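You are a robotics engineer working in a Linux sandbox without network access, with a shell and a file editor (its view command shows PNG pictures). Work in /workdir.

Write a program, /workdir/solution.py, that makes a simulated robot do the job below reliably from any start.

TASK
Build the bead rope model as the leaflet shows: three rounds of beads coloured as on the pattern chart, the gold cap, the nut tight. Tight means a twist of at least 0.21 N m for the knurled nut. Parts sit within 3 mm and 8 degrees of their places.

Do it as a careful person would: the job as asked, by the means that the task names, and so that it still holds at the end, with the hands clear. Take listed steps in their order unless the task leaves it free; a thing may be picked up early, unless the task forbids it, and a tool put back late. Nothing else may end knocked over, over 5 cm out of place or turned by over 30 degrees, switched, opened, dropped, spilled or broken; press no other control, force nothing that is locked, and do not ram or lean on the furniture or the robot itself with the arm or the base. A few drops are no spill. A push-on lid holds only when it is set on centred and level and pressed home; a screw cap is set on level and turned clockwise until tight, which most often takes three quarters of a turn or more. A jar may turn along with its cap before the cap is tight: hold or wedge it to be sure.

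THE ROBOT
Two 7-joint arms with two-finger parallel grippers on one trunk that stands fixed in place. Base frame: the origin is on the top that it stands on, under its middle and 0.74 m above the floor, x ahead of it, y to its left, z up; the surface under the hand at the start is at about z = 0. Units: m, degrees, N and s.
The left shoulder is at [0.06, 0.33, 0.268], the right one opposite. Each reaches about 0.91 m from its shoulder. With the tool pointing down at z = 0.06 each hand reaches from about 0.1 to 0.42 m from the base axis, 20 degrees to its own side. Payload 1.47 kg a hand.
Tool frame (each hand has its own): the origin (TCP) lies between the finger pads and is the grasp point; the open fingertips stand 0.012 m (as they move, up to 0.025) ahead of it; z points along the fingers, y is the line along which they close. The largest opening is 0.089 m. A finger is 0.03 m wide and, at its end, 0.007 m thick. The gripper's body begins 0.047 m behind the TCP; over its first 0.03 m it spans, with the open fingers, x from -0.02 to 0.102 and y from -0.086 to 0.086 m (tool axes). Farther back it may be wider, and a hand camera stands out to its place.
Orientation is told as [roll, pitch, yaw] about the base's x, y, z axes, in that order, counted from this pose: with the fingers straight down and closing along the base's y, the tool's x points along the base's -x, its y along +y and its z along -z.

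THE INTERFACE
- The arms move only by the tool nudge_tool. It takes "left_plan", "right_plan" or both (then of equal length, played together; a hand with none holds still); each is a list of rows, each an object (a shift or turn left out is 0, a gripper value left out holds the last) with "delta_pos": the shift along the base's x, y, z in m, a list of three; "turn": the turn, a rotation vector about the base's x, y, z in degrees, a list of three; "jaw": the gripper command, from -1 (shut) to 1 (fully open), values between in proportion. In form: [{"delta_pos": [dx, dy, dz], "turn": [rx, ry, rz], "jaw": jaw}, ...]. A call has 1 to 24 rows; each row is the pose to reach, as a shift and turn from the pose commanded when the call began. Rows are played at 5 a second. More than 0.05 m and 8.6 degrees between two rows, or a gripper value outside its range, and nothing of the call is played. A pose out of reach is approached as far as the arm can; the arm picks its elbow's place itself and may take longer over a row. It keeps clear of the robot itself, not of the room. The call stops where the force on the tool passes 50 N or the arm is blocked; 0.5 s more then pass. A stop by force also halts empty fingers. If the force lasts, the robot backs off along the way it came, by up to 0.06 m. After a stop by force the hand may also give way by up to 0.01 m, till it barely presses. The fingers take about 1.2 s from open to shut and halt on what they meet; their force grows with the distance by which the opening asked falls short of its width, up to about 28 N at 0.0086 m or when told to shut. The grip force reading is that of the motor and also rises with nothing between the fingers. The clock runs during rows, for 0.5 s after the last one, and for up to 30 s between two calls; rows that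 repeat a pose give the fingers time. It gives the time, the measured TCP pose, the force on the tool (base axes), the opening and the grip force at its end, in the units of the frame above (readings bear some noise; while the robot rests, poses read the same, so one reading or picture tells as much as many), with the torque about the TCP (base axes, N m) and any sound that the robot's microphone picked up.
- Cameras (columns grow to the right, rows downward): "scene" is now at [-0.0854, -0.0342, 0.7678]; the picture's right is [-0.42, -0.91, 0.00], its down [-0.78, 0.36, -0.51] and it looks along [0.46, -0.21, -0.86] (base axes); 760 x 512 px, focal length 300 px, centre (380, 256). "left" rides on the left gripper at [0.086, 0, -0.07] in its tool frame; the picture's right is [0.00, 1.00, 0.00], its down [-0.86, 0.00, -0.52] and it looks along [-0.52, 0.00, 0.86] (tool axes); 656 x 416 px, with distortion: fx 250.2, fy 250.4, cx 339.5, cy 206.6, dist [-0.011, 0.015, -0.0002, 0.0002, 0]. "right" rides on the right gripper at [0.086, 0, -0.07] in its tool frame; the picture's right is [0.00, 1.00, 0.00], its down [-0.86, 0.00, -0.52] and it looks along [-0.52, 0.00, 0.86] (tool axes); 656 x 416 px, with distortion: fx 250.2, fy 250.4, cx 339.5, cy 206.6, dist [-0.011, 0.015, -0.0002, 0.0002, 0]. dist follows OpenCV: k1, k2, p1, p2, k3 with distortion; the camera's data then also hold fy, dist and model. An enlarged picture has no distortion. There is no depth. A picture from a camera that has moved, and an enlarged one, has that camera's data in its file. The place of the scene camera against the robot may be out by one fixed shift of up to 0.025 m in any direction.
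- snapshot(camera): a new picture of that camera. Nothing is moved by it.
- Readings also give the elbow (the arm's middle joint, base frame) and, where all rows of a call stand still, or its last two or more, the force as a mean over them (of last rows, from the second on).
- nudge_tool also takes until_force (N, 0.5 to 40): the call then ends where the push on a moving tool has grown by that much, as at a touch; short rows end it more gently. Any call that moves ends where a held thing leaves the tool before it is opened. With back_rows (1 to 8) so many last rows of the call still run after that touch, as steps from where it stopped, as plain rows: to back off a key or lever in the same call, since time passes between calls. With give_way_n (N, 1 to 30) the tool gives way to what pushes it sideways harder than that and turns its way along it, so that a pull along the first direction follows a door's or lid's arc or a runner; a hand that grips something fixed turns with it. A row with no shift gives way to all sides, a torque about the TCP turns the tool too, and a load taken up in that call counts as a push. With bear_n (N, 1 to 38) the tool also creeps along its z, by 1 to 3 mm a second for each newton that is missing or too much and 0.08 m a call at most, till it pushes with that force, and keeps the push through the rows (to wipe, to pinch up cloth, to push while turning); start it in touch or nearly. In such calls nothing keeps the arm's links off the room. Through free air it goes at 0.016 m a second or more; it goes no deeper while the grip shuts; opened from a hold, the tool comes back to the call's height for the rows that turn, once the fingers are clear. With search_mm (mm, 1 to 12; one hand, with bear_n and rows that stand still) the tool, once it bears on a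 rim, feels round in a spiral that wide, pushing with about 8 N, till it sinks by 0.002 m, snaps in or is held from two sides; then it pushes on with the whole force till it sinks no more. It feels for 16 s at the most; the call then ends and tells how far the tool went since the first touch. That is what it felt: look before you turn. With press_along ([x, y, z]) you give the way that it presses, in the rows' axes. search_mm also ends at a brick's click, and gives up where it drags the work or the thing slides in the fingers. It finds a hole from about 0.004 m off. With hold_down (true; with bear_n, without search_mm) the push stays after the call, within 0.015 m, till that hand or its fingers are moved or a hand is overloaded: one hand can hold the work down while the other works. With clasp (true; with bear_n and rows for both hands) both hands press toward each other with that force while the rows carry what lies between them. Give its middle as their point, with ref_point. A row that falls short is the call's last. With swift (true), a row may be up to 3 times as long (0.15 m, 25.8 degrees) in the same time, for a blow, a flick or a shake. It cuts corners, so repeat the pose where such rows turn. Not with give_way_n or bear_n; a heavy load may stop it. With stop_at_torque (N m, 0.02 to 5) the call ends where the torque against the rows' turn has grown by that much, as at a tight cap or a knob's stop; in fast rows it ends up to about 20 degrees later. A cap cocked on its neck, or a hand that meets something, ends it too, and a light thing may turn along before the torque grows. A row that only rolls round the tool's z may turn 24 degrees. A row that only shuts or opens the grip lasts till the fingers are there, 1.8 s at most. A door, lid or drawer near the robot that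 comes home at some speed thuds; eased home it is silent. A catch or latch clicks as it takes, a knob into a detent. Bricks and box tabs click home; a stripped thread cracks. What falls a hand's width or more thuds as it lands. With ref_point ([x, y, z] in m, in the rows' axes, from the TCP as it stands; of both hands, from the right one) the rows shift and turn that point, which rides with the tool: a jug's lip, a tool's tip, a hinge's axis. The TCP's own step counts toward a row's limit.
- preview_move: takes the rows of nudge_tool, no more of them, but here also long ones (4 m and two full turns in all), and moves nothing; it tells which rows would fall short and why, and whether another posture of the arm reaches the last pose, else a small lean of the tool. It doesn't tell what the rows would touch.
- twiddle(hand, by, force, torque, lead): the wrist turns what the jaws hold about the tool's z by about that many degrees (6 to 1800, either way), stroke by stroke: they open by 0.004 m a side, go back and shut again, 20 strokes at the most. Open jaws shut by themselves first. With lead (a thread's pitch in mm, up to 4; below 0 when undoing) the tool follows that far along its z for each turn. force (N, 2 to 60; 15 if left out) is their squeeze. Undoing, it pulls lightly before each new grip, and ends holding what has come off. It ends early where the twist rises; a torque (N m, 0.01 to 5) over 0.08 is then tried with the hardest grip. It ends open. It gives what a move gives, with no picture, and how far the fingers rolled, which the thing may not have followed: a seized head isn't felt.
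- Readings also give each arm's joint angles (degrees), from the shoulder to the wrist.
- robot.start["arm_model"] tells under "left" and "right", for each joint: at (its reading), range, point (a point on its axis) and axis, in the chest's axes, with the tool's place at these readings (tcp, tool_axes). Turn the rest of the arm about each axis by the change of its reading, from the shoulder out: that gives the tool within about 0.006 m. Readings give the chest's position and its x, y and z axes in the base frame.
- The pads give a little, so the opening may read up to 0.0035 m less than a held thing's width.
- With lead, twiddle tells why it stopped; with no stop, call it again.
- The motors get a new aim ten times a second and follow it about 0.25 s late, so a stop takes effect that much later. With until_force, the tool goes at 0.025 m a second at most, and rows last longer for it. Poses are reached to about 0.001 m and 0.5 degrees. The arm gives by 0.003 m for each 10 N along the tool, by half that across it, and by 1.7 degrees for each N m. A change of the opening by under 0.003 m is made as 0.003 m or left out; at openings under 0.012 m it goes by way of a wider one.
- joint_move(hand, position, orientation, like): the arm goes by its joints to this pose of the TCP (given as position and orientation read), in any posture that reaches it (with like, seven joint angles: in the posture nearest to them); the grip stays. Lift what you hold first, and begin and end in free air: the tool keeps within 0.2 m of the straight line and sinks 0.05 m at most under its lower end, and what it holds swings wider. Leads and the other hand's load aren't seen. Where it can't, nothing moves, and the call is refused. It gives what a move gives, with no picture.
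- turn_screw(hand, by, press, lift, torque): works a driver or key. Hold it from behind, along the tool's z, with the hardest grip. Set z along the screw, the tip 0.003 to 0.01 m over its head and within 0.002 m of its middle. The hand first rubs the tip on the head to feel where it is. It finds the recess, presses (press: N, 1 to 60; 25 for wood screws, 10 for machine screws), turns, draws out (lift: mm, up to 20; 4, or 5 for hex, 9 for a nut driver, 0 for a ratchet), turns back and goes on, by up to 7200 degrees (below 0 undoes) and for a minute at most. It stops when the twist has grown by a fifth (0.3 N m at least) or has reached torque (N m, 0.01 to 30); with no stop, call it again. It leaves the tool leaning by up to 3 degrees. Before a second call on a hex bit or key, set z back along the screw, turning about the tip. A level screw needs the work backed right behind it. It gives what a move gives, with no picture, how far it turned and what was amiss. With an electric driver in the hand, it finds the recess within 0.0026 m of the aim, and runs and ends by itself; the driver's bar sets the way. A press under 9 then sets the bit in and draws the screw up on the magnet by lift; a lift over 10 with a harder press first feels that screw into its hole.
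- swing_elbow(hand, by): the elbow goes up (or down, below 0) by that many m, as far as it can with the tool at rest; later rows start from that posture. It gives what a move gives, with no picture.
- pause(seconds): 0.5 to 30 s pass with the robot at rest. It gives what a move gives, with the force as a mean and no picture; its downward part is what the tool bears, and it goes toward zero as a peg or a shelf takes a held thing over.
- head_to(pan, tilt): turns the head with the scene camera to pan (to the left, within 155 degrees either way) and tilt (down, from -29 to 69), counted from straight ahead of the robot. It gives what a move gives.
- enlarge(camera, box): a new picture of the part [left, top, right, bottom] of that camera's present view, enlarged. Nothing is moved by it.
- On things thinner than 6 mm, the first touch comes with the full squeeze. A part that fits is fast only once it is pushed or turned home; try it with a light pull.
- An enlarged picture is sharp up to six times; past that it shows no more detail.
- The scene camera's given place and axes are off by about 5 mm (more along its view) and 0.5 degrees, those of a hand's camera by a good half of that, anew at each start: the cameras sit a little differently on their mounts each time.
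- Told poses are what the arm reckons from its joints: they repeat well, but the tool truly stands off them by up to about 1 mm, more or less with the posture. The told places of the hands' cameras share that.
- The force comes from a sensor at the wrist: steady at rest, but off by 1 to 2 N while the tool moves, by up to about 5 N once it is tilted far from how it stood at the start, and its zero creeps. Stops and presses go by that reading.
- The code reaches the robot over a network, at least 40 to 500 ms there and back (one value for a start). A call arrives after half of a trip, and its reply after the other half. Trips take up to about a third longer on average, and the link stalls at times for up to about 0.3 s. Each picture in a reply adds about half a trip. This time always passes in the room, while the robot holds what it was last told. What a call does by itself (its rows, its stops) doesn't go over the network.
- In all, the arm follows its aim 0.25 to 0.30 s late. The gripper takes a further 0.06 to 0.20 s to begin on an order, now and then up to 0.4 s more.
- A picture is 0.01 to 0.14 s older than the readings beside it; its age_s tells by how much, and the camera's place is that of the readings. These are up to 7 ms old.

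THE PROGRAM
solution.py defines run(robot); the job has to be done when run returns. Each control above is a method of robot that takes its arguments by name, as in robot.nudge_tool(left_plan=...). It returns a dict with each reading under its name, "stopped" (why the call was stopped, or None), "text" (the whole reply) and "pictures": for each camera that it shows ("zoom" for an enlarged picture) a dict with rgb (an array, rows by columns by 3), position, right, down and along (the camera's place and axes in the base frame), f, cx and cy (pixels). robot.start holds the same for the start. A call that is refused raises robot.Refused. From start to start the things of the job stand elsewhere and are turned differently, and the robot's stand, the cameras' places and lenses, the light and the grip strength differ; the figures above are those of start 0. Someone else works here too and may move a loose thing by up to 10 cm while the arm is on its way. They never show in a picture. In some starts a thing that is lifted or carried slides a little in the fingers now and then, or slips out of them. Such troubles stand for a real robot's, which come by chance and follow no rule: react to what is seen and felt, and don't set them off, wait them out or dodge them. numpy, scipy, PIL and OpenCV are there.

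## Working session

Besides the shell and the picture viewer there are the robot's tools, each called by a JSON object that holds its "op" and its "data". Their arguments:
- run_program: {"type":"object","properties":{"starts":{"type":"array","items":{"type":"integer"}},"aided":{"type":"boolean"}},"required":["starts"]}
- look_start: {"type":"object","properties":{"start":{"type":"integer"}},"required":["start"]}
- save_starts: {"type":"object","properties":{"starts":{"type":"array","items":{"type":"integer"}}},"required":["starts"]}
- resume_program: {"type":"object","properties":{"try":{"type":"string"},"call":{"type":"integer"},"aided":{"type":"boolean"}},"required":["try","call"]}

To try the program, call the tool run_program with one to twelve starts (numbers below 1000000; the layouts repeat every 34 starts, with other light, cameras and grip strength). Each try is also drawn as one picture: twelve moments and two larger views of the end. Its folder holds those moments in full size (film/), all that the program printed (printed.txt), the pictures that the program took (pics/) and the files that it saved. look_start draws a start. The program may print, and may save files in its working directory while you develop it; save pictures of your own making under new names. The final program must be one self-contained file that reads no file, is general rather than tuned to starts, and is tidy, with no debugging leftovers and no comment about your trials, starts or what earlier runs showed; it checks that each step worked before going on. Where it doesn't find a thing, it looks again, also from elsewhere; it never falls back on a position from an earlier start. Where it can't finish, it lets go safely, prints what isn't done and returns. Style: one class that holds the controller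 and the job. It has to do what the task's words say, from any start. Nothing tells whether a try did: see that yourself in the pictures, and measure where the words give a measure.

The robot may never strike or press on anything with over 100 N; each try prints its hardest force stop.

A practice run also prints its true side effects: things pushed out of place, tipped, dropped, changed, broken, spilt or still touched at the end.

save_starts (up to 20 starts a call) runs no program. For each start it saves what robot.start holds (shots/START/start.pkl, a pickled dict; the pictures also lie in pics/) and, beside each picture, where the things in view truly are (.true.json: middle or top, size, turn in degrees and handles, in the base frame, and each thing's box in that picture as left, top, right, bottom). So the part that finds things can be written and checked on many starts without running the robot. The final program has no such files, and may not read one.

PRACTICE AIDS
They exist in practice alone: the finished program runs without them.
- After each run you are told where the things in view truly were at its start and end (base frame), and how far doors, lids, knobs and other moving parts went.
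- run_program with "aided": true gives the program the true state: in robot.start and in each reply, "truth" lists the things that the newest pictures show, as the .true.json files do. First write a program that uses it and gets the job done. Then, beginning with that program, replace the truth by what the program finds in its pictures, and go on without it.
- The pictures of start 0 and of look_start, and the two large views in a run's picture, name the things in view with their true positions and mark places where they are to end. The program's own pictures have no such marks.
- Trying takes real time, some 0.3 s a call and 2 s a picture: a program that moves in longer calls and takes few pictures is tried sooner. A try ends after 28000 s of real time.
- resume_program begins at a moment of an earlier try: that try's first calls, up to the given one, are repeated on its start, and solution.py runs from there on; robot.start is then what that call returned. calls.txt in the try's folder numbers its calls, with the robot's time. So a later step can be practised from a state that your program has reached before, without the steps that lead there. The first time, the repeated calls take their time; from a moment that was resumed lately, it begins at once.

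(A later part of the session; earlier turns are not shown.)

{"op": "run_program", "data": {"starts": [0,3,4,8,13,19], "aided": true}}

```text
start 0: the program ran to its end; ended at 56 s after 39 calls; force stops 0; side effects: none; picture: runs/018_start0/film.png
truly, at the start (base frame, m): pin stand middle [0.485, -0.253, 0.068], turned 133.0 degrees; pink model bead middle [0.567, -0.359, 0.011], turned 110.0 degrees; yellow model bead middle [0.594, -0.566, 0.011], turned -127.0 degrees; teal model bead middle [0.651, -0.453, 0.011], turned 54.0 degrees; pink model bead middle [0.403, -0.163, 0.011], turned 133.0 degrees; yellow model bead middle [0.206, -0.226, 0.011], turned 107.0 degrees; teal model bead middle [0.816, -0.461, 0.011], turned -133.0 degrees; teal model bead middle [0.592, -0.204, 0.011], turned -47.0 degrees; pink model bead middle [0.538, -0.506, 0.011], turned 1.0 degrees; yellow model bead middle [0.155, -0.257, 0.011], turned -147.0 degrees; teal model bead middle [0.363, -0.439, 0.011], turned -64.0 degrees; pink model bead middle [0.27, -0.355, 0.011], turned -63.0 degrees; yellow model bead middle [0.386, -0.548, 0.011], turned 101.0 degrees; yellow model bead middle [0.7, -0.295, 0.011], turned 128.0 degrees; teal model bead middle [0.287, -0.248, 0.011], turned 174.0 degrees; pink model bead middle [0.65, -0.386, 0.011], turned -137.0 degrees
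truly, at the end (base frame, m): pin stand middle [0.485, -0.253, 0.068], turned 133.0 degrees; pink model bead middle [0.567, -0.359, 0.011], turned 110.0 degrees; yellow model bead middle [0.594, -0.566, 0.011], turned -127.0 degrees; teal model bead middle [0.651, -0.453, 0.011], turned 54.0 degrees; pink model bead middle [0.403, -0.163, 0.011], turned 133.0 degrees; yellow model bead middle [0.206, -0.226, 0.011], turned 107.0 degrees; teal model bead middle [0.816, -0.461, 0.011], turned -133.0 degrees; teal model bead middle [0.592, -0.204, 0.011], turned -47.0 degrees; pink model bead middle [0.538, -0.506, 0.011], turned 1.0 degrees; yellow model bead middle [0.155, -0.257, 0.011], turned -147.0 degrees; teal model bead middle [0.363, -0.439, 0.011], turned -64.0 degrees; yellow model bead middle [0.7, -0.295, 0.011], turned 128.0 degrees; teal model bead middle [0.287, -0.248, 0.011], turned 174.0 degrees; pink model bead middle [0.65, -0.386, 0.011], turned -137.0 degrees; yellow model bead middle [0.119, 0.075, 0.011], turned -29.0 degrees; teal model bead middle [0.471, -0.093, 0.011], turned -156.0 degrees
trouble)
RuntimeError: the arm fell short
  55.5 END calls 39 [0, 0, 0, 0, 0, 0] False False False
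.
.
.
.
.
.
.
.
.
.
.
.
.
.
.
.
.
.
.
.
.
.
.
.
.
.
.
.
.
.
.
.
.
.
.
.
.
.
.
.
.
.
.
.
.
.
.
.
.
.
.
.
.
.
.
.
.
.
.
.
.
.
.
.
.
.
.
.
.
.
.
.
.
.
.
.
.
.
.
.
.
.
.
.
.
.
.
.
.
.
.
.
.
.
.
.
.
.
.
.
.
.
.
.
.
.
.
.
.
.
.
.
.
.
.
.
.
.
.
.
.
.
.
.
.
.
.
.
.
.
.
.
.
.
.
.
.
.
.
.
.
.
.
.
.
.
.
.
.
.
.
.
.
.
.
.
.
.
.
.
.
.
.
.
.
.
.
.
.
.
.
.
.
.
.
.
.
.
.
.
.
.
.
.
.
.
.
.
.
.
.
.
.
.
.
.
.
.
.
.
.
.
.
.
.
.
.
.
.
.
.
.
.
.
.
.
.
.
.
.
.
.
.
.
.
.
.
.
.
.
.
.
.
.
.
.
.
.
.
.
.
.
.
.
.
.
.
.
.
.
.
.
.
.
.
.
.
.
.
.
.
.
.
.
.
.
.
.
.
.
.
.
.
.
.
.
.
.
.
.
.
.
.
.
.
.
.
.
.
.
.
.
.
.
.
.
.
.
.
.
.
.
.
.
.
.
.
.
.
.
.
.
.
.
.
.
.
.
.
.
.
.
.
.
.
.
.
.
.
.
.
.
.
.
.
.
.
.
.
.
.
.
.
.
.
.
.
.
.
.
.
.
.
.
.
.
.
.
.
.
.
.
.
.
.
.
.
.
.
.
.
.
.
.
.
.
.
.
.
.
.
.
.
.
.
.
.
.
.
.
.
.
.
.
.
.
.
.
.
.
.
.
.
.
.
.
.
.
.
.
.
.
.
.
.
.
.
.
.
.
.
.
.
.
.
.
.
.
.
.
.
.
.
.
.
.
.
.
.
.
.
.
.
.
.
.
.
.
.
.
.
.
.
.
.
.
.
.
.
.
.
.
.
.
.
.
.
.
.
.
.
.
.
.
.
.
.
.
.
.
.
.
.
.
.
.
.
.
.
.
.
.
.
.
.
.
.
.
.
.
.
.
.
.
.
.
.
.
.
.
.
.
.
.
.
.
.
.
.
.
.
.
.
.
.
.
.
.
.
.
.
.
.
.
.
.
.
.
.
.
.
.
.
.
.
.
.
.
.
.
.
.
.
.
.
.
.
.
.
.
.
.
.
.
.
.
.
.
.
.
.
.
.
.
.
.
.
.
.
.
.
.
.
.
.
.
.
.
.
.
.
.
.
.
.
.
.
.
.
.
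.
.
.
.
.
.
.
.
.
.
.
.
.
.
.
.
.
.
.
.
.
.
.
.
.
.
.
.
.
.
.
.
.
.
.
.
.
.
.
.
.
.
.
.
.
.
.
.
.
.
.
.
.
.
.
.
.
.
.
.
.
.
.
.
.
.
.
.
.
.
.
.
.
.
.
.
.
.
.
.
.
.
.
.
.
.
.
.
.
.
.
.
.
.
.
.
.
.
.
.
.
.
.
.
.
.
.
.
.
.
.
.
.
.
.
.
.
.
.
.
.
.
.
.
.
.
.
.
.
.
.
.
.
.
.
.
.
.
.
.
.
.
.
.
.
.
.
.
.
.
.
.
.
.
.
.
.
.
.
.
.
.
.
.
.
.
.
.
.
.
.
.
.
.
.
.
.
.
.
.
.
.
.
.
.
.
.
.
.
.
.
.
.
.
.
.
.
.
.
.
.
.
.
.
.
.
.
.
.
.
.
.
.
.
.
.
.
.
.
.
.
.
.
.
.
.
.
.
.
.
.
.
.
.
.
.
.
.
.
.
.
.
.
.
.
.
.
.
.
.
.
.
.
.
.
.
.
.
.
.
.
.
.
.
.
.
.
.
.
.
.
.
.
.
.
.
.
.
.
.
.
.
.
.
.
.
.
.
.
.
.
.
.
.
.
.
.
.
.
.
.
.
.
.
.
.
.
.
.
.
.
.
.
.
.
.
.
.
.
.
.
.
.
.
.
.
.
.
.
.
.
.
.
.
.
.
.
.
.
.
.
.
.
.
.
.
.
.
.
.
.
.
.
.
.
.
.
.
.
.
.
.
.
.
.
.
.
.
.
.
.
.
.
.
.
.
.
.
.
.
.
.
.
.
.
.
.
.
.
.
.
.
.
.
.
.
.
.
.
.
.
.
.
.
.
.
.
.
.
.
.
.
.
.
.
.
.
.
.
.
.
.
.
.
.
.
.
.
.
.
.
.
.
.
.
.
.
.
.
.
.
.
.
.
.
.
.
.
.
.
.
.
.
.
.
.
.
.
.
.
.
.
.
.
.
.
.
.
.
.
.
.
.
.
.
.
.
.
.
.
.
.
.
.
.
.
.
.
.
.
.
.
.
.
.
.
.
.
.
.
.
.
.
.
.
.
.
.
.
.
.
.
.
.
.
.
.
.
.
.
.
.
.
.
.
.
.
.
.
.
.
.
.
.
.
.
.
.
.
.
.
.
.
.
.
.
.
.
.
.
.
.
.
.
.
.
.
.
.
.
.
.
.
.
.
.
.
.
.
.
.
.
.
.
.
.
.
.
.
.
.
.
.
.
.
.
.
.
.
.
.
.
.
.
.
.
.
.
.
.

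start 3: the program ran to its end; ended at 3905 s after 2437 calls; force stops 0; side effects: none; picture: runs/018_start3/film.png
truly, at the start (base frame, m): pin stand middle [0.391, -0.193, 0.068], turned -130.0 degrees; pink model bead middle [0.536, -0.608, 0.011], turned 179.0 degrees; yellow model bead middle [0.344, -0.311, 0.011], turned -127.0 degrees; teal model bead middle [0.467, -0.464, 0.011], turned -17.0 degrees; pink model bead middle [0.214, -0.154, 0.011], turned 135.0 degrees; yellow model bead middle [0.168, -0.223, 0.011], turned 157.0 degrees; teal model bead middle [0.497, -0.293, 0.011], turned -131.0 degrees; teal model bead middle [0.384, -0.572, 0.011], turned 64.0 degrees; pink model bead middle [0.647, -0.491, 0.011], turned -167.0 degrees; yellow model bead middle [0.435, -0.321, 0.011], turned -172.0 degrees; teal model bead middle [0.193, -0.339, 0.011], turned 119.0 degrees; pink model bead middle [0.271, -0.098, 0.011], turned 20.0 degrees; yellow model bead middle [0.477, -0.382, 0.011], turned -143.0 degrees; yellow model bead middle [0.396, -0.432, 0.011], turned 160.0 degrees; teal model bead middle [0.206, 0.024, 0.011], turned -131.0 degrees; pink model bead middle [0.555, -0.453, 0.011], turned 66.0 degrees
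truly, at the end (base frame, m): pin stand middle [0.372, -0.175, 0.068], turned -105.0 degrees; pink model bead middle [0.364, -0.208, 0.081], turned -162.0 degrees; yellow model bead middle [0.341, -0.184, 0.037], turned -57.0 degrees; teal model bead middle [0.349, -0.153, 0.059], turned 73.0 degrees; pink model bead middle [0.349, -0.152, 0.037], turned 152.0 degrees; yellow model bead middle [0.348, -0.152, 0.081], turned 118.0 degrees; teal model bead middle [0.38, -0.144, 0.037], turned -79.0 degrees; teal model bead middle [0.34, -0.184, 0.081], turned 175.0 degrees; pink model bead middle [0.381, -0.143, 0.08], turned -120.0 degrees; yellow model bead middle [0.403, -0.167, 0.037], turned -94.0 degrees; teal model bead middle [0.404, -0.167, 0.081], turned -174.0 degrees; pink model bead middle [0.395, -0.198, 0.037], turned 34.0 degrees; yellow model bead middle [0.38, -0.144, 0.059], turned -79.0 degrees; yellow model bead middle [0.364, -0.207, 0.059], turned -133.0 degrees; teal model bead middle [0.395, -0.198, 0.059], turned -109.0 degrees; pink model bead middle [0.34, -0.184, 0.059], turned 141.0 degrees
ist_felt (0.3, [-5.8, -11.9, 14.0], 133.4)
3904.1 END calls 2437 [3, 3, 3, 3, 3, 3] True True True
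.
.
.
.
.
.
.
.
.
.
.
.
.
.
.
.
.
.
.
.
.
.
.
.
.
.
.
.
.
.
.
.
.
.
.
.
.
.
.
.
.
.
.
.
.
.
.
.
.
.
.
.
.
.
.
.
.
.
.
.
.
.
.
.
.
.
.
.
.
.
.
.
.
.
.
.
.
.
.
.
.
.
.
.
.
.
.
.
.
.
.
.
.
.
.
.
.
.
.
.
.
.
.
.
.
.
.
.
.
.
.
.
.
.
.
.
.
.
.
.
.
.
.
.
.
.
.
.
.
.
.
.
.
.
.
.
.
.
.
.
.
.
.
.
.
.
.
.
.
.
.
.
.
.
.
.
.
.
.
.
.
.
.
.
.
.
.
.
.
.
.
.
.
.
.
.
.
.
.
.
.
.
.
.
.
.
.
.
.
.
.
.
.
.
.
.
.
.
.
.
.
.
.
.
.
.
.
.
.
.
.
.
.
.
.
.
.
.
.
.
.
.
.
.
.
.
.
.
.
.
.
.
.
.
.
.
.
.
.
.
.
.
.
.
.
.
.
.
.
.
.
.
.
.
.
.
.
.
.
.
.
.
.
.
.
.
.
.
.
.
.
.
.
.
.
.
.
.
.
.
.
.
.
.
.
.
.
.
.
.
.
.
.
.
.
.
.
.
.
.
.
.
.
.
.
.
.
.
.
.
.
.
.
.
.
.
.
.
.
.
.
.
.
.
.
.
.
.
.
.
.
.
.
.
.
.
.
.
.
.
.
.
.
.
.
.
.
.
.
.
.
.
.
.
.
.
.
.
.
.
.
.
.
.
.
.
.
.
.
.
.
.
.
.
.
.
.
.
.
.
.
.
.
.
.
.
.
.
.
.
.
.
.
.
.
.
.
.
.
.
.
.
.
.
.
.
.
.
.
.
.
.
.
.
.
.
.
.
.
.
.
.
.
.
.
.
.
.
.
.
.
.
.
.
.
.
.
.
.
.
.
.
.
.
.
.
.
.
.
.
.
.
.
.
.
.
.
.
.
.
.
.
.
.
.
.
.
.
.
.
.
.
.
.
.
.
.
.
.
.
.
.
.
.
.
.
.
.
.
.
.
.
.
.
.
.
.
.
.
.
.
.
.
.
.
.
.
.
.
.
.
.
.
.
.
.
.
.
.
.
.
.
.
.
.
.
.
.
.
.
.
.
.
.
.
.
.
.
.
.
.
.
.
.
.
.
.
.
.
.
.
.
.
.
.
.
.
.
.
.
.
.
.
.
.
.
.
.
.
.
.
.
.
.
.
.
.
.
.
.
.
.
.
.
.
.
.
.
.
.
.
.
.
.
.
.
.
.
.
.
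.
.
.
.
.
.
.
.
.
.
.
.
.
.
.
.
.
.
.
.
.
.
.
.
.
.
.
.
.
.
.
.
.
.
.
.
.
.
.
.
.
.
.
.
.
.
.
.
.
.
.
.
.
.
.
.
.
.
.
.
.
.
.
.
.
.
.
.
.
.
.
.
.
.
.
.
.
.
.
.
.
.
.
.
.
.
.
.
.
.
.
.
.
.
.
.
.
.
.
.
.
.
.
.
.
.
.
.
.
.
.
.
.
.
.
.
.
.
.
.
.
.
.
.
.
.
.
.
.
.
.
.
.
.
.
.
.
.
.
.
.
.
.
.
.
.
.
.
.
.
.
.
.
.
.
.
.
.
.
.
.
.
.
.
.
.
.
.
.
.
.
.
.
.
.
.
.
.
.
.
.
.
.
.
.
.
.
.
.
.
.
.
.
.
.
.
.
.
.
.
.
.
.
.
.
.
.
.
.
.
.
.
.
.
.
.
.
.
.
.
.
.
.
.
.
.
.
.
.
.
.
.
.
.
.
.
.
.
.
.
.
.
.
.
.
.
.
.
.
.
.
.
.
.
.
.
.
.
.
.
.
.
.
.
.
.
.
.
.
.
.
.
.
.
.
.
.
.
.
.
.
.
.
.
.
.
.
.
.
.
.
.
.
.
.
.
.
.
.
.
.
.
.
.
.
.
.
.
.
.
.
.
.
.
.
.
.
.
.
.
.
.
.
.
.
.
.
.
.
.
.
.
.
.
.
.
.
.
.
.
.
.
.
.
.
.
.
.
.
.
.
.
.
.
.
.
.
.
.
.
.
.
.
.
.
.
.
.
.
.
.
.
.
.
.
.
.
.
.
.
.
.
.
.
.
.
.
.
.
.
.
.
.
.
.
.
.
.
.
.
.
.
.
.
.
.
.
.
.
.
.
.
.
.
.
.
.
.
.
.
.
.
.
.
.
.
.
.
.
.
.
.
.
.
.
.
.
.
.
.
.
.
.
.
.
.
.
.
.
.
.
.
.
.
.
.
.
.
.
.
.
.
.
.
.
.
.
.
.
.
.
.
.
.
.
.
.
.
.
.
.
.
.
.
.
.
.
.
.
.
.
.
.
.
.
.
.
.
.
.
.
.
.
.
.
.
.
.
.
.
.
.
.
.
.
.
.
.
.
.
.
.
.
.
.
.
.
.
.
.
.
.
.
.
.
.
.
.
.
.
.
.
.
.
.
.
.
.
.
.
.
.
.
.
.
.
.
.
.
.
.
.
.
.
.
.
.
.
.
.
.
.
.
.
.
.
.
.
.
.
.
.
.
.
.
.
.
.
.
.
.
.
.
.
.
.
.
.
.
.

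start 4: the program ran to its end; ended at 39 s after 31 calls; force stops 0; side effects: none; picture: runs/018_start4/film.png
truly, at the start (base frame, m): pin stand middle [0.476, -0.298, 0.068], turned -140.0 degrees; pink model bead middle [0.593, -0.512, 0.011], turned 163.0 degrees; yellow model bead middle [0.392, -0.378, 0.011], turned -152.0 degrees; teal model bead middle [0.652, -0.396, 0.011], turned 48.0 degrees; yellow model bead middle [0.314, -0.405, 0.011], turned -88.0 degrees; teal model bead middle [0.316, -0.482, 0.011], turned 66.0 degrees; teal model bead middle [0.503, -0.636, 0.011], turned -103.0 degrees; pink model bead middle [0.297, -0.295, 0.011], turned -135.0 degrees; yellow model bead middle [0.215, 0.075, 0.011], turned -161.0 degrees; teal model bead middle [0.24, 0.021, 0.011], turned 74.0 degrees; pink model bead middle [0.079, 0.05, 0.011], turned 56.0 degrees; yellow model bead middle [0.553, -0.578, 0.011], turned 91.0 degrees; yellow model bead middle [0.616, -0.314, 0.011], turned -103.0 degrees; teal model bead middle [0.519, -0.463, 0.011], turned -160.0 degrees; pink model bead middle [0.595, -0.23, 0.011], turned -178.0 degrees; yellow model bead middle [0.368, -0.13, 0.011], turned 76.0 degrees
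truly, at the end (base frame, m): pin stand middle [0.476, -0.298, 0.068], turned -140.0 degrees; pink model bead middle [0.593, -0.512, 0.011], turned 163.0 degrees; yellow model bead middle [0.392, -0.378, 0.011], turned -152.0 degrees; teal model bead middle [0.652, -0.396, 0.011], turned 48.0 degrees; pink model bead middle [0.025, -0.195, 0.011], turned 1.0 degrees; yellow model bead middle [0.314, -0.405, 0.011], turned -88.0 degrees; teal model bead middle [0.316, -0.482, 0.011], turned 66.0 degrees; teal model bead middle [0.503, -0.636, 0.011], turned -103.0 degrees; pink model bead middle [0.297, -0.295, 0.011], turned -135.0 degrees; yellow model bead middle [0.215, 0.075, 0.011], turned -161.0 degrees; teal model bead middle [0.24, 0.021, 0.011], turned 74.0 degrees; pink model bead middle [0.079, 0.05, 0.011], turned 56.0 degrees; yellow model bead middle [0.553, -0.578, 0.011], turned 91.0 degrees; yellow model bead middle [0.616, -0.314, 0.011], turned -103.0 degrees; teal model bead middle [0.519, -0.463, 0.011], turned -160.0 degrees; pink model bead middle [0.595, -0.23, 0.011], turned -178.0 degrees
uble)
RuntimeError: no free way was found
  39.0 END calls 31 [0, 0, 0, 0, 0, 0] False False False
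.
.
.
.
.
.
.
.
.
.
.
.
.
.
.
.
.
.
.
.
.
.
.
.
.
.
.
.
.
.
.
.
.
.
.
.
.
.
.
.
.
.
.
.
.
.
.
.
.
.
.
.
.
.
.
.
.
.
.
.
.
.
.
.
.
.
.
.
.
.
.
.
.
.
.
.
.
.
.
.
.
.
.
.
.
.
.
.
.
.
.
.
.
.
.
.
.
.
.
.
.
.
.
.
.
.
.
.
.
.
.
.
.
.
.
.
.
.
.
.
.
.
.
.
.
.
.
.
.
.
.
.
.
.
.
.
.
.
.
.
.
.
.
.
.
.
.
.
.
.
.
.
.
.
.
.
.
.
.
.
.
.
.
.
.
.
.
.
.
.
.
.
.
.
.
.
.
.
.
.
.
.
.
.
.
.
.
.
.
.
.
.
.
.
.
.
.
.
.
.
.
.
.
.
.
.
.
.
.
.
.
.
.
.
.
.
.
.
.
.
.
.
.
.
.
.
.
.
.
.
.
.
.
.
.
.
.
.
.
.
.
.
.
.
.
.
.
.
.
.
.
.
.
.
.
.
.
.
.
.
.
.
.
.
.
.
.
.
.
.
.
.
.
.
.
.
.
.
.
.
.
.
.
.
.
.
.
.
.
.
.
.
.
.
.
.
.
.
.
.
.
.
.
.
.
.
.
.
.
.
.
.
.
.
.
.
.
.
.
.
.
.
.
.
.
.
.
.
.
.
.
.
.
.
.
.
.
.
.
.
.
.
.
.
.
.
.
.
.
.
.
.
.
.
.
.
.
.
.
.
.
.
.
.
.
.
.
.
.
.
.
.
.
.
.
.
.
.
.
.
.
.
.
.
.
.
.
.
.
.
.
.
.
.
.
.
.
.
.
.
.
.
.
.
.
.
.
.
.
.
.
.
.
.
.
.
.
.
.
.
.
.
.
.
.
.
.
.
.
.
.
.
.
.
.
.
.
.
.
.
.
.
.
.
.
.
.
.
.
.
.
.
.
.
.
.
.
.
.
.
.
.
.
.
.
.
.
.
.
.
.
.
.
.
.
.
.
.
.
.
.
.
.
.
.
.
.
.
.
.
.
.
.
.
.
.
.
.
.
.
.
.
.
.
.
.
.
.
.
.
.
.
.
.
.
.
.
.
.
.
.
.
.
.
.
.
.
.
.
.
.
.
.
.
.
.
.
.
.
.
.
.
.
.
.
.
.
.
.
.
.
.
.
.
.
.
.
.
.
.
.
.
.
.
.
.
.
.
.
.
.
.
.
.
.
.
.
.
.
.
.
.
.
.
.
.
.
.
.
.
.
.
.
.
.
.
.
.
.
.
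.
.
.
.
.
.
.
.
.
.
.
.
.
.
.
.
.
.
.
.
.
.
.
.
.
.
.
.
.
.
.
.
.
.
.
.
.
.
.
.
.
.
.
.
.
.
.
.
.
.
.
.
.
.
.
.
.
.
.
.
.
.
.
.
.
.
.
.
.
.
.
.
.
.
.
.
.
.
.
.
.
.
.
.
.
.
.
.
.
.
.
.
.
.
.
.
.
.
.
.
.
.
.
.
.
.
.
.
.
.
.
.
.
.
.
.
.
.
.
.
.
.
.
.
.
.
.
.
.
.
.
.
.
.
.
.
.
.
.
.
.
.
.
.
.
.
.
.
.
.
.
.
.
.
.
.
.
.
.
.
.
.
.
.
.
.
.
.
.
.
.
.
.
.
.
.
.
.
.
.
.
.
.
.
.
.
.
.
.
.
.
.
.
.
.
.
.
.
.
.
.
.
.
.
.
.
.
.
.
.
.
.
.
.
.
.
.
.
.
.
.
.
.
.
.
.
.
.
.
.
.
.
.
.
.
.
.
.
.
.
.
.
.
.
.
.
.
.
.
.
.
.
.
.
.
.
.
.
.
.
.
.
.
.
.
.
.
.
.
.
.
.
.
.
.
.
.
.
.
.
.
.
.
.
.
.
.
.
.
.
.
.
.
.
.
.
.
.
.
.
.
.
.
.
.
.
.
.
.
.
.
.
.
.
.
.
.
.
.
.
.
.
.
.
.
.
.
.
.
.
.
.
.
.
.
.
.
.
.
.
.
.
.
.
.
.
.
.
.
.
.
.
.
.
.
.
.
.
.
.
.
.
.
.
.
.
.
.
.
.
.
.
.
.
.
.
.
.
.
.
.
.
.
.
.
.
.
.
.
.
.
.
.
.
.
.
.
.
.
.
.
.
.
.
.
.
.
.
.
.
.
.
.
.
.
.
.
.
.
.
.
.
.
.
.
.
.
.
.
.
.
.
.
.
.
.
.
.
.
.
.
.
.
.
.
.
.
.
.
.
.
.
.
.
.
.
.
.
.
.
.
.
.
.
.
.
.
.
.
.
.
.
.
.
.
.
.
.
.
.
.
.
.
.
.
.
.
.
.
.
.
.
.
.
.
.
.
.
.
.
.
.
.
.
.
.
.
.
.
.
.
.
.
.
.
.
.
.
.
.
.
.
.
.
.
.
.
.
.
.
.
.
.
.
.
.
.
.
.
.
.
.
.
.
.
.
.
.
.
.
.
.
.
.
.
.
.
.
.
.
.
.
.
.
.
.
.
.
.
.
.
.
.
.
.
.
.
.
.
.
.
.
.
.
.
.
.
.
.
.
.
.
.
.
.
.
.
.
.
.

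start 8: the program ran to its end; ended at 893 s after 610 calls; force stops 0; side effects: none; picture: runs/018_start8/film.png
truly, at the start (base frame, m): pin stand middle [0.522, -0.187, 0.068], turned -128.0 degrees; pink model bead middle [0.827, -0.347, 0.011], turned 50.0 degrees; yellow model bead middle [0.605, -0.596, 0.011], turned 117.0 degrees; teal model bead middle [0.712, -0.398, 0.011], turned -97.0 degrees; pink model bead middle [0.25, -0.326, 0.011], turned 47.0 degrees; yellow model bead middle [0.165, -0.02, 0.011], turned 31.0 degrees; teal model bead middle [0.677, -0.321, 0.011], turned 136.0 degrees; teal model bead middle [0.743, -0.348, 0.011], turned 136.0 degrees; pink model bead middle [0.348, -0.387, 0.011], turned -68.0 degrees; yellow model bead middle [0.192, -0.1, 0.011], turned -53.0 degrees; teal model bead middle [0.492, -0.384, 0.011], turned 18.0 degrees; pink model bead middle [0.418, -0.32, 0.011], turned -135.0 degrees; yellow model bead middle [0.678, -0.59, 0.011], turned 108.0 degrees; yellow model bead middle [0.676, -0.448, 0.011], turned 105.0 degrees; teal model bead middle [0.271, -0.17, 0.011], turned -120.0 degrees; pink model bead middle [0.414, -0.006, 0.011], turned 102.0 degrees
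truly, at the end (base frame, m): pin stand middle [0.522, -0.187, 0.068], turned -128.0 degrees; pink model bead middle [0.827, -0.347, 0.011], turned 50.0 degrees; yellow model bead middle [0.501, -0.212, 0.059], turned 162.0 degrees; teal model bead middle [0.51, -0.156, 0.059], turned -55.0 degrees; pink model bead middle [0.543, -0.161, 0.081], turned -105.0 degrees; yellow model bead middle [0.542, -0.161, 0.059], turned -11.0 degrees; teal model bead middle [0.501, -0.212, 0.037], turned 159.0 degrees; teal model bead middle [0.489, -0.182, 0.081], turned 167.0 degrees; pink model bead middle [0.49, -0.182, 0.059], turned -18.0 degrees; yellow model bead middle [0.489, -0.183, 0.037], turned -62.0 degrees; teal model bead middle [0.542, -0.161, 0.037], turned 64.0 degrees; pink model bead middle [0.509, -0.156, 0.037], turned -95.0 degrees; yellow model bead middle [0.533, -0.217, 0.081], turned -170.0 degrees; yellow model bead middle [0.555, -0.191, 0.037], turned 162.0 degrees; teal model bead middle [0.535, -0.217, 0.059], turned -137.0 degrees; pink model bead middle [0.555, -0.191, 0.059], turned -153.0 degrees
imeError: a pink part couldn't be put on
 892.1 END calls 610 [3, 3, 3, 3, 3, 2] False False False
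.
.
.
.
.
.
.
.
.
.
.
.
.
.
.
.
.
.
.
.
.
.
.
.
.
.
.
.
.
.
.
.
.
.
.
.
.
.
.
.
.
.
.
.
.
.
.
.
.
.
.
.
.
.
.
.
.
.
.
.
.
.
.
.
.
.
.
.
.
.
.
.
.
.
.
.
.
.
.
.
.
.
.
.
.
.
.
.
.
.
.
.
.
.
.
.
.
.
.
.
.
.
.
.
.
.
.
.
.
.
.
.
.
.
.
.
.
.
.
.
.
.
.
.
.
.
.
.
.
.
.
.
.
.
.
.
.
.
.
.
.
.
.
.
.
.
.
.
.
.
.
.
.
.
.
.
.
.
.
.
.
.
.
.
.
.
.
.
.
.
.
.
.
.
.
.
.
.
.
.
.
.
.
.
.
.
.
.
.
.
.
.
.
.
.
.
.
.
.
.
.
.
.
.
.
.
.
.
.
.
.
.
.
.
.
.
.
.
.
.
.
.
.
.
.
.
.
.
.
.
.
.
.
.
.
.
.
.
.
.
.
.
.
.
.
.
.
.
.
.
.
.
.
.
.
.
.
.
.
.
.
.
.
.
.
.
.
.
.
.
.
.
.
.
.
.
.
.
.
.
.
.
.
.
.
.
.
.
.
.
.
.
.
.
.
.
.
.
.
.
.
.
.
.
.
.
.
.
.
.
.
.
.
.
.
.
.
.
.
.
.
.
.
.
.
.
.
.
.
.
.
.
.
.
.
.
.
.
.
.
.
.
.
.
.
.
.
.
.
.
.
.
.
.
.
.
.
.
.
.
.
.
.
.
.
.
.
.
.
.
.
.
.
.
.
.
.
.
.
.
.
.
.
.
.
.
.
.
.
.
.
.
.
.
.
.
.
.
.
.
.
.
.
.
.
.
.
.
.
.
.
.
.
.
.
.
.
.
.
.
.
.
.
.
.
.
.
.
.
.
.
.
.
.
.
.
.
.
.
.
.
.
.
.
.
.
.
.
.
.
.
.
.
.
.
.
.
.
.
.
.
.
.
.
.
.
.
.
.
.
.
.
.
.
.
.
.
.
.
.
.
.
.
.
.
.
.
.
.
.
.
.
.
.
.
.
.
.
.
.
.
.
.
.
.
.
.
.
.
.
.
.
.
.
.
.
.
.
.
.
.
.
.
.
.
.
.
.
.
.
.
.
.
.
.
.
.
.
.
.
.
.
.
.
.
.
.
.
.
.
.
.
.
.
.
.
.
.
.
.
.
.
.
.
.
.
.
.
.
.
.
.
.
.
.
.
.
.
.
.
.
.
.
.
.
.
.
.
.
.
.
.
.
.
.
.
.
.
.
.
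.
.
.
.
.
.
.
.
.
.
.
.
.
.
.
.
.
.
.
.
.
.
.
.
.
.
.
.
.
.
.
.
.
.
.
.
.
.
.
.
.
.
.
.
.
.
.
.
.
.
.
.
.
.
.
.
.
.
.
.
.
.
.
.
.
.
.
.
.
.
.
.
.
.
.
.
.
.
.
.
.
.
.
.
.
.
.
.
.
.
.
.
.
.
.
.
.
.
.
.
.
.
.
.
.
.
.
.
.
.
.
.
.
.
.
.
.
.
.
.
.
.
.
.
.
.
.
.
.
.
.
.
.
.
.
.
.
.
.
.
.
.
.
.
.
.
.
.
.
.
.
.
.
.
.
.
.
.
.
.
.
.
.
.
.
.
.
.
.
.
.
.
.
.
.
.
.
.
.
.
.
.
.
.
.
.
.
.
.
.
.
.
.
.
.
.
.
.
.
.
.
.
.
.
.
.
.
.
.
.
.
.
.
.
.
.
.
.
.
.
.
.
.
.
.
.
.
.
.
.
.
.
.
.
.
.
.
.
.
.
.
.
.
.
.
.
.
.
.
.
.
.
.
.
.
.
.
.
.
.
.
.
.
.
.
.
.
.
.
.
.
.
.
.
.
.
.
.
.
.
.
.
.
.
.
.
.
.
.
.
.
.
.
.
.
.
.
.
.
.
.
.
.
.
.
.
.
.
.
.
.
.
.
.
.
.
.
.
.
.
.
.
.
.
.
.
.
.
.
.
.
.
.
.
.
.
.
.
.
.
.
.
.
.
.
.
.
.
.
.
.
.
.
.
.
.
.
.
.
.
.
.
.
.
.
.
.
.
.
.
.
.
.
.
.
.
.
.
.
.
.
.
.
.
.
.
.
.
.
.
.
.
.
.
.
.
.
.
.
.
.
.
.
.
.
.
.
.
.
.
.
.
.
.
.
.
.
.
.
.
.
.
.
.
.
.
.
.
.
.
.
.
.
.
.
.
.
.
.
.
.
.
.
.
.
.
.
.
.
.
.
.
.
.
.
.
.
.
.
.
.
.
.
.
.
.
.
.
.
.
.
.
.
.
.
.
.
.
.
.
.
.
.
.
.
.
.
.
.
.
.
.
.
.
.
.
.
.
.
.
.
.
.
.
.
.
.
.
.
.
.
.
.
.
.
.
.
.
.
.
.
.
.
.
.
.
.
.
.
.
.
.
.
.
.
.
.
.
.
.
.
.
.
.
.
.
.
.
.
.
.
.
.
.
.
.
.
.
.
.
.
.
.
.
.
.
.
.
.
.
.
.
.
.
.
.
.
.
.
.
.
.
.
.
.
.
.
.
.
.
.
.
.
.
.
.
.
.
.
.

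start 13: the program ran to its end; ended at 2826 s after 2328 calls; force stops 0; side effects: none; picture: runs/018_start13/film.png
truly, at the start (base frame, m): pin stand middle [0.358, -0.162, 0.068], turned 35.0 degrees; pink model bead middle [0.406, -0.327, 0.011], turned 111.0 degrees; yellow model bead middle [0.208, -0.268, 0.011], turned 36.0 degrees; teal model bead middle [0.508, -0.334, 0.011], turned 19.0 degrees; pink model bead middle [0.152, 0.009, 0.011], turned -56.0 degrees; yellow model bead middle [0.099, -0.156, 0.011], turned -45.0 degrees; teal model bead middle [0.618, -0.408, 0.011], turned -112.0 degrees; teal model bead middle [0.5, -0.405, 0.011], turned -53.0 degrees; pink model bead middle [0.561, -0.179, 0.011], turned -26.0 degrees; yellow model bead middle [0.384, -0.012, 0.011], turned 7.0 degrees; teal model bead middle [0.179, -0.166, 0.011], turned 124.0 degrees; pink model bead middle [0.422, -0.446, 0.011], turned -3.0 degrees; yellow model bead middle [0.487, -0.206, 0.011], turned 37.0 degrees; yellow model bead middle [0.561, -0.5, 0.011], turned -154.0 degrees; teal model bead middle [0.252, 0.132, 0.011], turned -126.0 degrees; pink model bead middle [0.123, -0.099, 0.011], turned -102.0 degrees
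truly, at the end (base frame, m): pin stand middle [0.356, -0.154, 0.068], turned 40.0 degrees; pink model bead middle [0.386, -0.165, 0.037], turned 164.0 degrees; yellow model bead middle [0.325, -0.143, 0.081], turned -79.0 degrees; teal model bead middle [0.35, -0.123, 0.037], turned 75.0 degrees; pink model bead middle [0.35, -0.121, 0.081], turned -81.0 degrees; yellow model bead middle [0.387, -0.165, 0.081], turned 44.0 degrees; teal model bead middle [0.325, -0.143, 0.059], turned -47.0 degrees; teal model bead middle [0.362, -0.186, 0.037], turned -15.0 degrees; pink model bead middle [0.324, -0.143, 0.037], turned 11.0 degrees; yellow model bead middle [0.38, -0.134, 0.037], turned 44.0 degrees; teal model bead middle [0.381, -0.133, 0.081], turned 107.0 degrees; pink model bead middle [0.362, -0.187, 0.081], turned 79.0 degrees; yellow model bead middle [0.331, -0.175, 0.037], turned 56.0 degrees; yellow model bead middle [0.361, -0.186, 0.059], turned -57.0 degrees; teal model bead middle [0.387, -0.166, 0.059], turned -136.0 degrees; pink model bead middle [0.381, -0.132, 0.059], turned -115.0 degrees
ist_felt (0.31, [-0.5, -7.0, 11.8], 133.8)
2825.6 END calls 2328 [3, 3, 3, 3, 3, 3] True True True
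.
.
.
.
.
.
.
.
.
.
.
.
.
.
.
.
.
.
.
.
.
.
.
.
.
.
.
.
.
.
.
.
.
.
.
.
.
.
.
.
.
.
.
.
.
.
.
.
.
.
.
.
.
.
.
.
.
.
.
.
.
.
.
.
.
.
.
.
.
.
.
.
.
.
.
.
.
.
.
.
.
.
.
.
.
.
.
.
.
.
.
.
.
.
.
.
.
.
.
.
.
.
.
.
.
.
.
.
.
.
.
.
.
.
.
.
.
.
.
.
.
.
.
.
.
.
.
.
.
.
.
.
.
.
.
.
.
.
.
.
.
.
.
.
.
.
.
.
.
.
.
.
.
.
.
.
.
.
.
.
.
.
.
.
.
.
.
.
.
.
.
.
.
.
.
.
.
.
.
.
.
.
.
.
.
.
.
.
.
.
.
.
.
.
.
.
.
.
.
.
.
.
.
.
.
.
.
.
.
.
.
.
.
.
.
.
.
.
.
.
.
.
.
.
.
.
.
.
.
.
.
.
.
.
.
.
.
.
.
.
.
.
.
.
.
.
.
.
.
.
.
.
.
.
.
.
.
.
.
.
.
.
.
.
.
.
.
.
.
.
.
.
.
.
.
.
.
.
.
.
.
.
.
.
.
.
.
.
.
.
.
.
.
.
.
.
.
.
.
.
.
.
.
.
.
.
.
.
.
.
.
.
.
.
.
.
.
.
.
.
.
.
.
.
.
.
.
.
.
.
.
.
.
.
.
.
.
.
.
.
.
.
.
.
.
.
.
.
.
.
.
.
.
.
.
.
.
.
.
.
.
.
.
.
.
.
.
.
.
.
.
.
.
.
.
.
.
.
.
.
.
.
.
.
.
.
.
.
.
.
.
.
.
.
.
.
.
.
.
.
.
.
.
.
.
.
.
.
.
.
.
.
.
.
.
.
.
.
.
.
.
.
.
.
.
.
.
.
.
.
.
.
.
.
.
.
.
.
.
.
.
.
.
.
.
.
.
.
.
.
.
.
.
.
.
.
.
.
.
.
.
.
.
.
.
.
.
.
.
.
.
.
.
.
.
.
.
.
.
.
.
.
.
.
.
.
.
.
.
.
.
.
.
.
.
.
.
.
.
.
.
.
.
.
.
.
.
.
.
.
.
.
.
.
.
.
.
.
.
.
.
.
.
.
.
.
.
.
.
.
.
.
.
.
.
.
.
.
.
.
.
.
.
.
.
.
.
.
.
.
.
.
.
.
.
.
.
.
.
.
.
.
.
.
.
.
.
.
.
.
.
.
.
.
.
.
.
.
.
.
.
.
.
.
.
.
.
.
.
.
.
.
.
.
.
.
.
.
.
.
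.
.
.
.
.
.
.
.
.
.
.
.
.
.
.
.
.
.
.
.
.
.
.
.
.
.
.
.
.
.
.
.
.
.
.
.
.
.
.
.
.
.
.
.
.
.
.
.
.
.
.
.
.
.
.
.
.
.
.
.
.
.
.
.
.
.
.
.
.
.
.
.
.
.
.
.
.
.
.
.
.
.
.
.
.
.
.
.
.
.
.
.
.
.
.
.
.
.
.
.
.
.
.
.
.
.
.
.
.
.
.
.
.
.
.
.
.
.
.
.
.
.
.
.
.
.
.
.
.
.
.
.
.
.
.
.
.
.
.
.
.
.
.
.
.
.
.
.
.
.
.
.
.
.
.
.
.
.
.
.
.
.
.
.
.
.
.
.
.
.
.
.
.
.
.
.
.
.
.
.
.
.
.
.
.
.
.
.
.
.
.
.
.
.
.
.
.
.
.
.
.
.
.
.
.
.
.
.
.
.
.
.
.
.
.
.
.
.
.
.
.
.
.
.
.
.
.
.
.
.
.
.
.
.
.
.
.
.
.
.
.
.
.
.
.
.
.
.
.
.
.
.
.
.
.
.
.
.
.
.
.
.
.
.
.
.
.
.
.
.
.
.
.
.
.
.
.
.
.
.
.
.
.
.
.
.
.
.
.
.
.
.
.
.
.
.
.
.
.
.
.
.
.
.
.
.
.
.
.
.
.
.
.
.
.
.
.
.
.
.
.
.
.
.
.
.
.
.
.
.
.
.
.
.
.
.
.
.
.
.
.
.
.
.
.
.
.
.
.
.
.
.
.
.
.
.
.
.
.
.
.
.
.
.
.
.
.
.
.
.
.
.
.
.
.
.
.
.
.
.
.
.
.
.
.
.
.
.
.
.
.
.
.
.
.
.
.
.
.
.
.
.
.
.
.
.
.
.
.
.
.
.
.
.
.
.
.
.
.
.
.
.
.
.
.
.
.
.
.
.
.
.
.
.
.
.
.
.
.
.
.
.
.
.
.
.
.
.
.
.
.
.
.
.
.
.
.
.
.
.
.
.
.
.
.
.
.
.
.
.
.
.
.
.
.
.
.
.
.
.
.
.
.
.
.
.
.
.
.
.
.
.
.
.
.
.
.
.
.
.
.
.
.
.
.
.
.
.
.
.
.
.
.
.
.
.
.
.
.
.
.
.
.
.
.
.
.
.
.
.
.
.
.
.
.
.
.
.
.
.
.
.
.
.
.
.
.
.
.
.
.
.
.
.
.
.
.
.
.
.
.
.
.
.
.
.
.
.
.
.
.
.
.
.
.
.
.
.
.
.
.
.
.
.
.
.
.
.
.
.
.
.
.
.
.
.
.
.
.
.

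start 19: the program ran to its end; ended at 4316 s after 3084 calls; force stops 0; side effects: rm cap is still touched; rm knob is still touched; picture: runs/018_start19/film.png
truly, at the start (base frame, m): pin stand middle [0.404, -0.062, 0.068], turned -50.0 degrees; pink model bead middle [0.455, -0.17, 0.011], turned -97.0 degrees; yellow model bead middle [0.396, -0.546, 0.011], turned -66.0 degrees; teal model bead middle [0.535, -0.554, 0.011], turned 60.0 degrees; pink model bead middle [0.06, -0.23, 0.011], turned -49.0 degrees; yellow model bead middle [0.245, 0.0, 0.011], turned -128.0 degrees; teal model bead middle [0.304, -0.227, 0.011], turned -93.0 degrees; teal model bead middle [0.561, -0.303, 0.011], turned 114.0 degrees; pink model bead middle [0.478, -0.401, 0.011], turned -47.0 degrees; yellow model bead middle [0.255, -0.079, 0.011], turned 94.0 degrees; teal model bead middle [0.427, -0.319, 0.011], turned 163.0 degrees; pink model bead middle [0.138, -0.165, 0.011], turned -123.0 degrees; yellow model bead middle [0.482, -0.237, 0.011], turned -41.0 degrees; yellow model bead middle [0.27, -0.282, 0.011], turned 113.0 degrees; teal model bead middle [0.33, -0.161, 0.011], turned -146.0 degrees; pink model bead middle [0.575, -0.418, 0.011], turned 138.0 degrees
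truly, at the end (base frame, m): pin stand middle [0.38, -0.051, 0.076], turned -31.0 degrees; pink model bead middle [0.412, -0.064, 0.048], turned -50.0 degrees; yellow model bead middle [0.35, -0.035, 0.087], turned 43.0 degrees; teal model bead middle [0.351, -0.068, 0.084], turned 153.0 degrees; pink model bead middle [0.379, -0.085, 0.086], turned -99.0 degrees; yellow model bead middle [0.412, -0.033, 0.051], turned -135.0 degrees; teal model bead middle [0.384, -0.016, 0.049], turned -47.0 degrees; teal model bead middle [0.407, -0.036, 0.094], turned -109.0 degrees; pink model bead middle [0.357, -0.031, 0.044], turned 31.0 degrees; yellow model bead middle [0.356, -0.063, 0.041], turned 106.0 degrees; teal model bead middle [0.354, -0.033, 0.066], turned -137.0 degrees; pink model bead middle [0.41, -0.034, 0.073], turned 50.0 degrees; yellow model bead middle [0.382, -0.018, 0.071], turned 14.0 degrees; yellow model bead middle [0.407, -0.068, 0.091], turned 118.0 degrees; teal model bead middle [0.383, -0.08, 0.043], turned -112.0 degrees; pink model bead middle [0.353, -0.065, 0.063], turned -132.0 degrees
eps farther than a row can; nothing moved
4315.4 END calls 3083 [3, 3, 3, 3, 3, 3] True True False
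.
.
.
.
.
.
.
.
.
.
.
.
.
.
.
.
.
.
.
.
.
.
.
.
.
.
.
.
.
.
.
.
.
.
.
.
.
.
.
.
.
.
.
.
.
.
.
.
.
.
.
.
.
.
.
.
.
.
.
.
.
.
.
.
.
.
.
.
.
.
.
.
.
.
.
.
.
.
.
.
.
.
.
.
.
.
.
.
.
.
.
.
.
.
.
.
.
.
.
.
.
.
.
.
.
.
.
.
.
.
.
.
.
.
.
.
.
.
.
.
.
.
.
.
.
.
.
.
.
.
.
.
.
.
.
.
.
.
.
.
.
.
.
.
.
.
.
.
.
.
.
.
.
.
.
.
.
.
.
.
.
.
.
.
.
.
.
.
.
.
.
.
.
.
.
.
.
.
.
.
.
.
.
.
.
.
.
.
.
.
.
.
.
.
.
.
.
.
.
.
.
.
.
.
.
.
.
.
.
.
.
.
.
.
.
.
.
.
.
.
.
.
.
.
.
.
.
.
.
.
.
.
.
.
.
.
.
.
.
.
.
.
.
.
.
.
.
.
.
.
.
.
.
.
.
.
.
.
.
.
.
.
.
.
.
.
.
.
.
.
.
.
.
.
.
.
.
.
.
.
.
.
.
.
.
.
.
.
.
.
.
.
.
.
.
.
.
.
.
.
.
.
.
.
.
.
.
.
.
.
.
.
.
.
.
.
.
.
.
.
.
.
.
.
.
.
.
.
.
.
.
.
.
.
.
.
.
.
.
.
.
.
.
.
.
.
.
.
.
.
.
.
.
.
.
.
.
.
.
.
.
.
.
.
.
.
.
.
.
.
.
.
.
.
.
.
.
.
.
.
.
.
.
.
.
.
.
.
.
.
.
.
.
.
.
.
.
.
.
.
.
.
.
.
.
.
.
.
.
.
.
.
.
.
.
.
.
.
.
.
.
.
.
.
.
.
.
.
.
.
.
.
.
.
.
.
.
.
.
.
.
.
.
.
.
.
.
.
.
.
.
.
.
.
.
.
.
.
.
.
.
.
.
.
.
.
.
.
.
.
.
.
.
.
.
.
.
.
.
.
.
.
.
.
.
.
.
.
.
.
.
.
.
.
.
.
.
.
.
.
.
.
.
.
.
.
.
.
.
.
.
.
.
.
.
.
.
.
.
.
.
.
.
.
.
.
.
.
.
.
.
.
.
.
.
.
.
.
.
.
.
.
.
.
.
.
.
.
.
.
.
.
.
.
.
.
.
.
.
.
.
.
.
.
.
.
.
.
.
.
.
.
.
.
.
.
.
.
.
.
.
.
.
.
.
.
.
.
.
.
.
.
.
.
.
.
.
.
.
.
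.
.
.
.
.
.
.
.
.
.
.
.
.
.
.
.
.
.
.
.
.
.
.
.
.
.
.
.
.
.
.
.
.
.
.
.
.
.
.
.
.
.
.
.
.
.
.
.
.
.
.
.
.
.
.
.
.
.
.
.
.
.
.
.
.
.
.
.
.
.
.
.
.
.
.
.
.
.
.
.
.
.
.
.
.
.
.
.
.
.
.
.
.
.
.
.
.
.
.
.
.
.
.
.
.
.
.
.
.
.
.
.
.
.
.
.
.
.
.
.
.
.
.
.
.
.
.
.
.
.
.
.
.
.
.
.
.
.
.
.
.
.
.
.
.
.
.
.
.
.
.
.
.
.
.
.
.
.
.
.
.
.
.
.
.
.
.
.
.
.
.
.
.
.
.
.
.
.
.
.
.
.
.
.
.
.
.
.
.
.
.
.
.
.
.
.
.
.
.
.
.
.
.
.
.
.
.
.
.
.
.
.
.
.
.
.
.
.
.
.
.
.
.
.
.
.
.
.
.
.
.
.
.
.
.
.
.
.
.
.
.
.
.
.
.
.
.
.
.
.
.
.
.
.
.
.
.
.
.
.
.
.
.
.
.
.
.
.
.
.
.
.
.
.
.
.
.
.
.
.
.
.
.
.
.
.
.
.
.
.
.
.
.
.
.
.
.
.
.
.
.
.
.
.
.
.
.
.
.
.
.
.
.
.
.
.
.
.
.
.
.
.
.
.
.
.
.
.
.
.
.
.
.
.
.
.
.
.
.
.
.
.
.
.
.
.
.
.
.
.
.
.
.
.
.
.
.
.
.
.
.
.
.
.
.
.
.
.
.
.
.
.
.
.
.
.
.
.
.
.
.
.
.
.
.
.
.
.
.
.
.
.
.
.
.
.
.
.
.
.
.
.
.
.
.
.
.
.
.
.
.
.
.
.
.
.
.
.
.
.
.
.
.
.
.
.
.
.
.
.
.
.
.
.
.
.
.
.
.
.
.
.
.
.
.
.
.
.
.
.
.
.
.
.
.
.
.
.
.
.
.
.
.
.
.
.
.
.
.
.
.
.
.
.
.
.
.
.
.
.
.
.
.
.
.
.
.
.
.
.
.
.
.
.
.
.
.
.
.
.
.
.
.
.
.
.
.
.
.
.
.
.
.
.
.
.
.
.
.
.
.
.
.
.
.
.
.
.
.
.
.
.
.
.
.
.
.
.
.
.
.
.
.
.
.
.
.
.
.
.
.
.
.
.
.
.
.
.
.
.
.
.
.
.
.
.
.
.
.
.
.
.
.
.
.
.
.
.
.
.
.
.
.
.
.
.
.
.
.
.
.
.
.
.
.
.
.
.
.
.
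```

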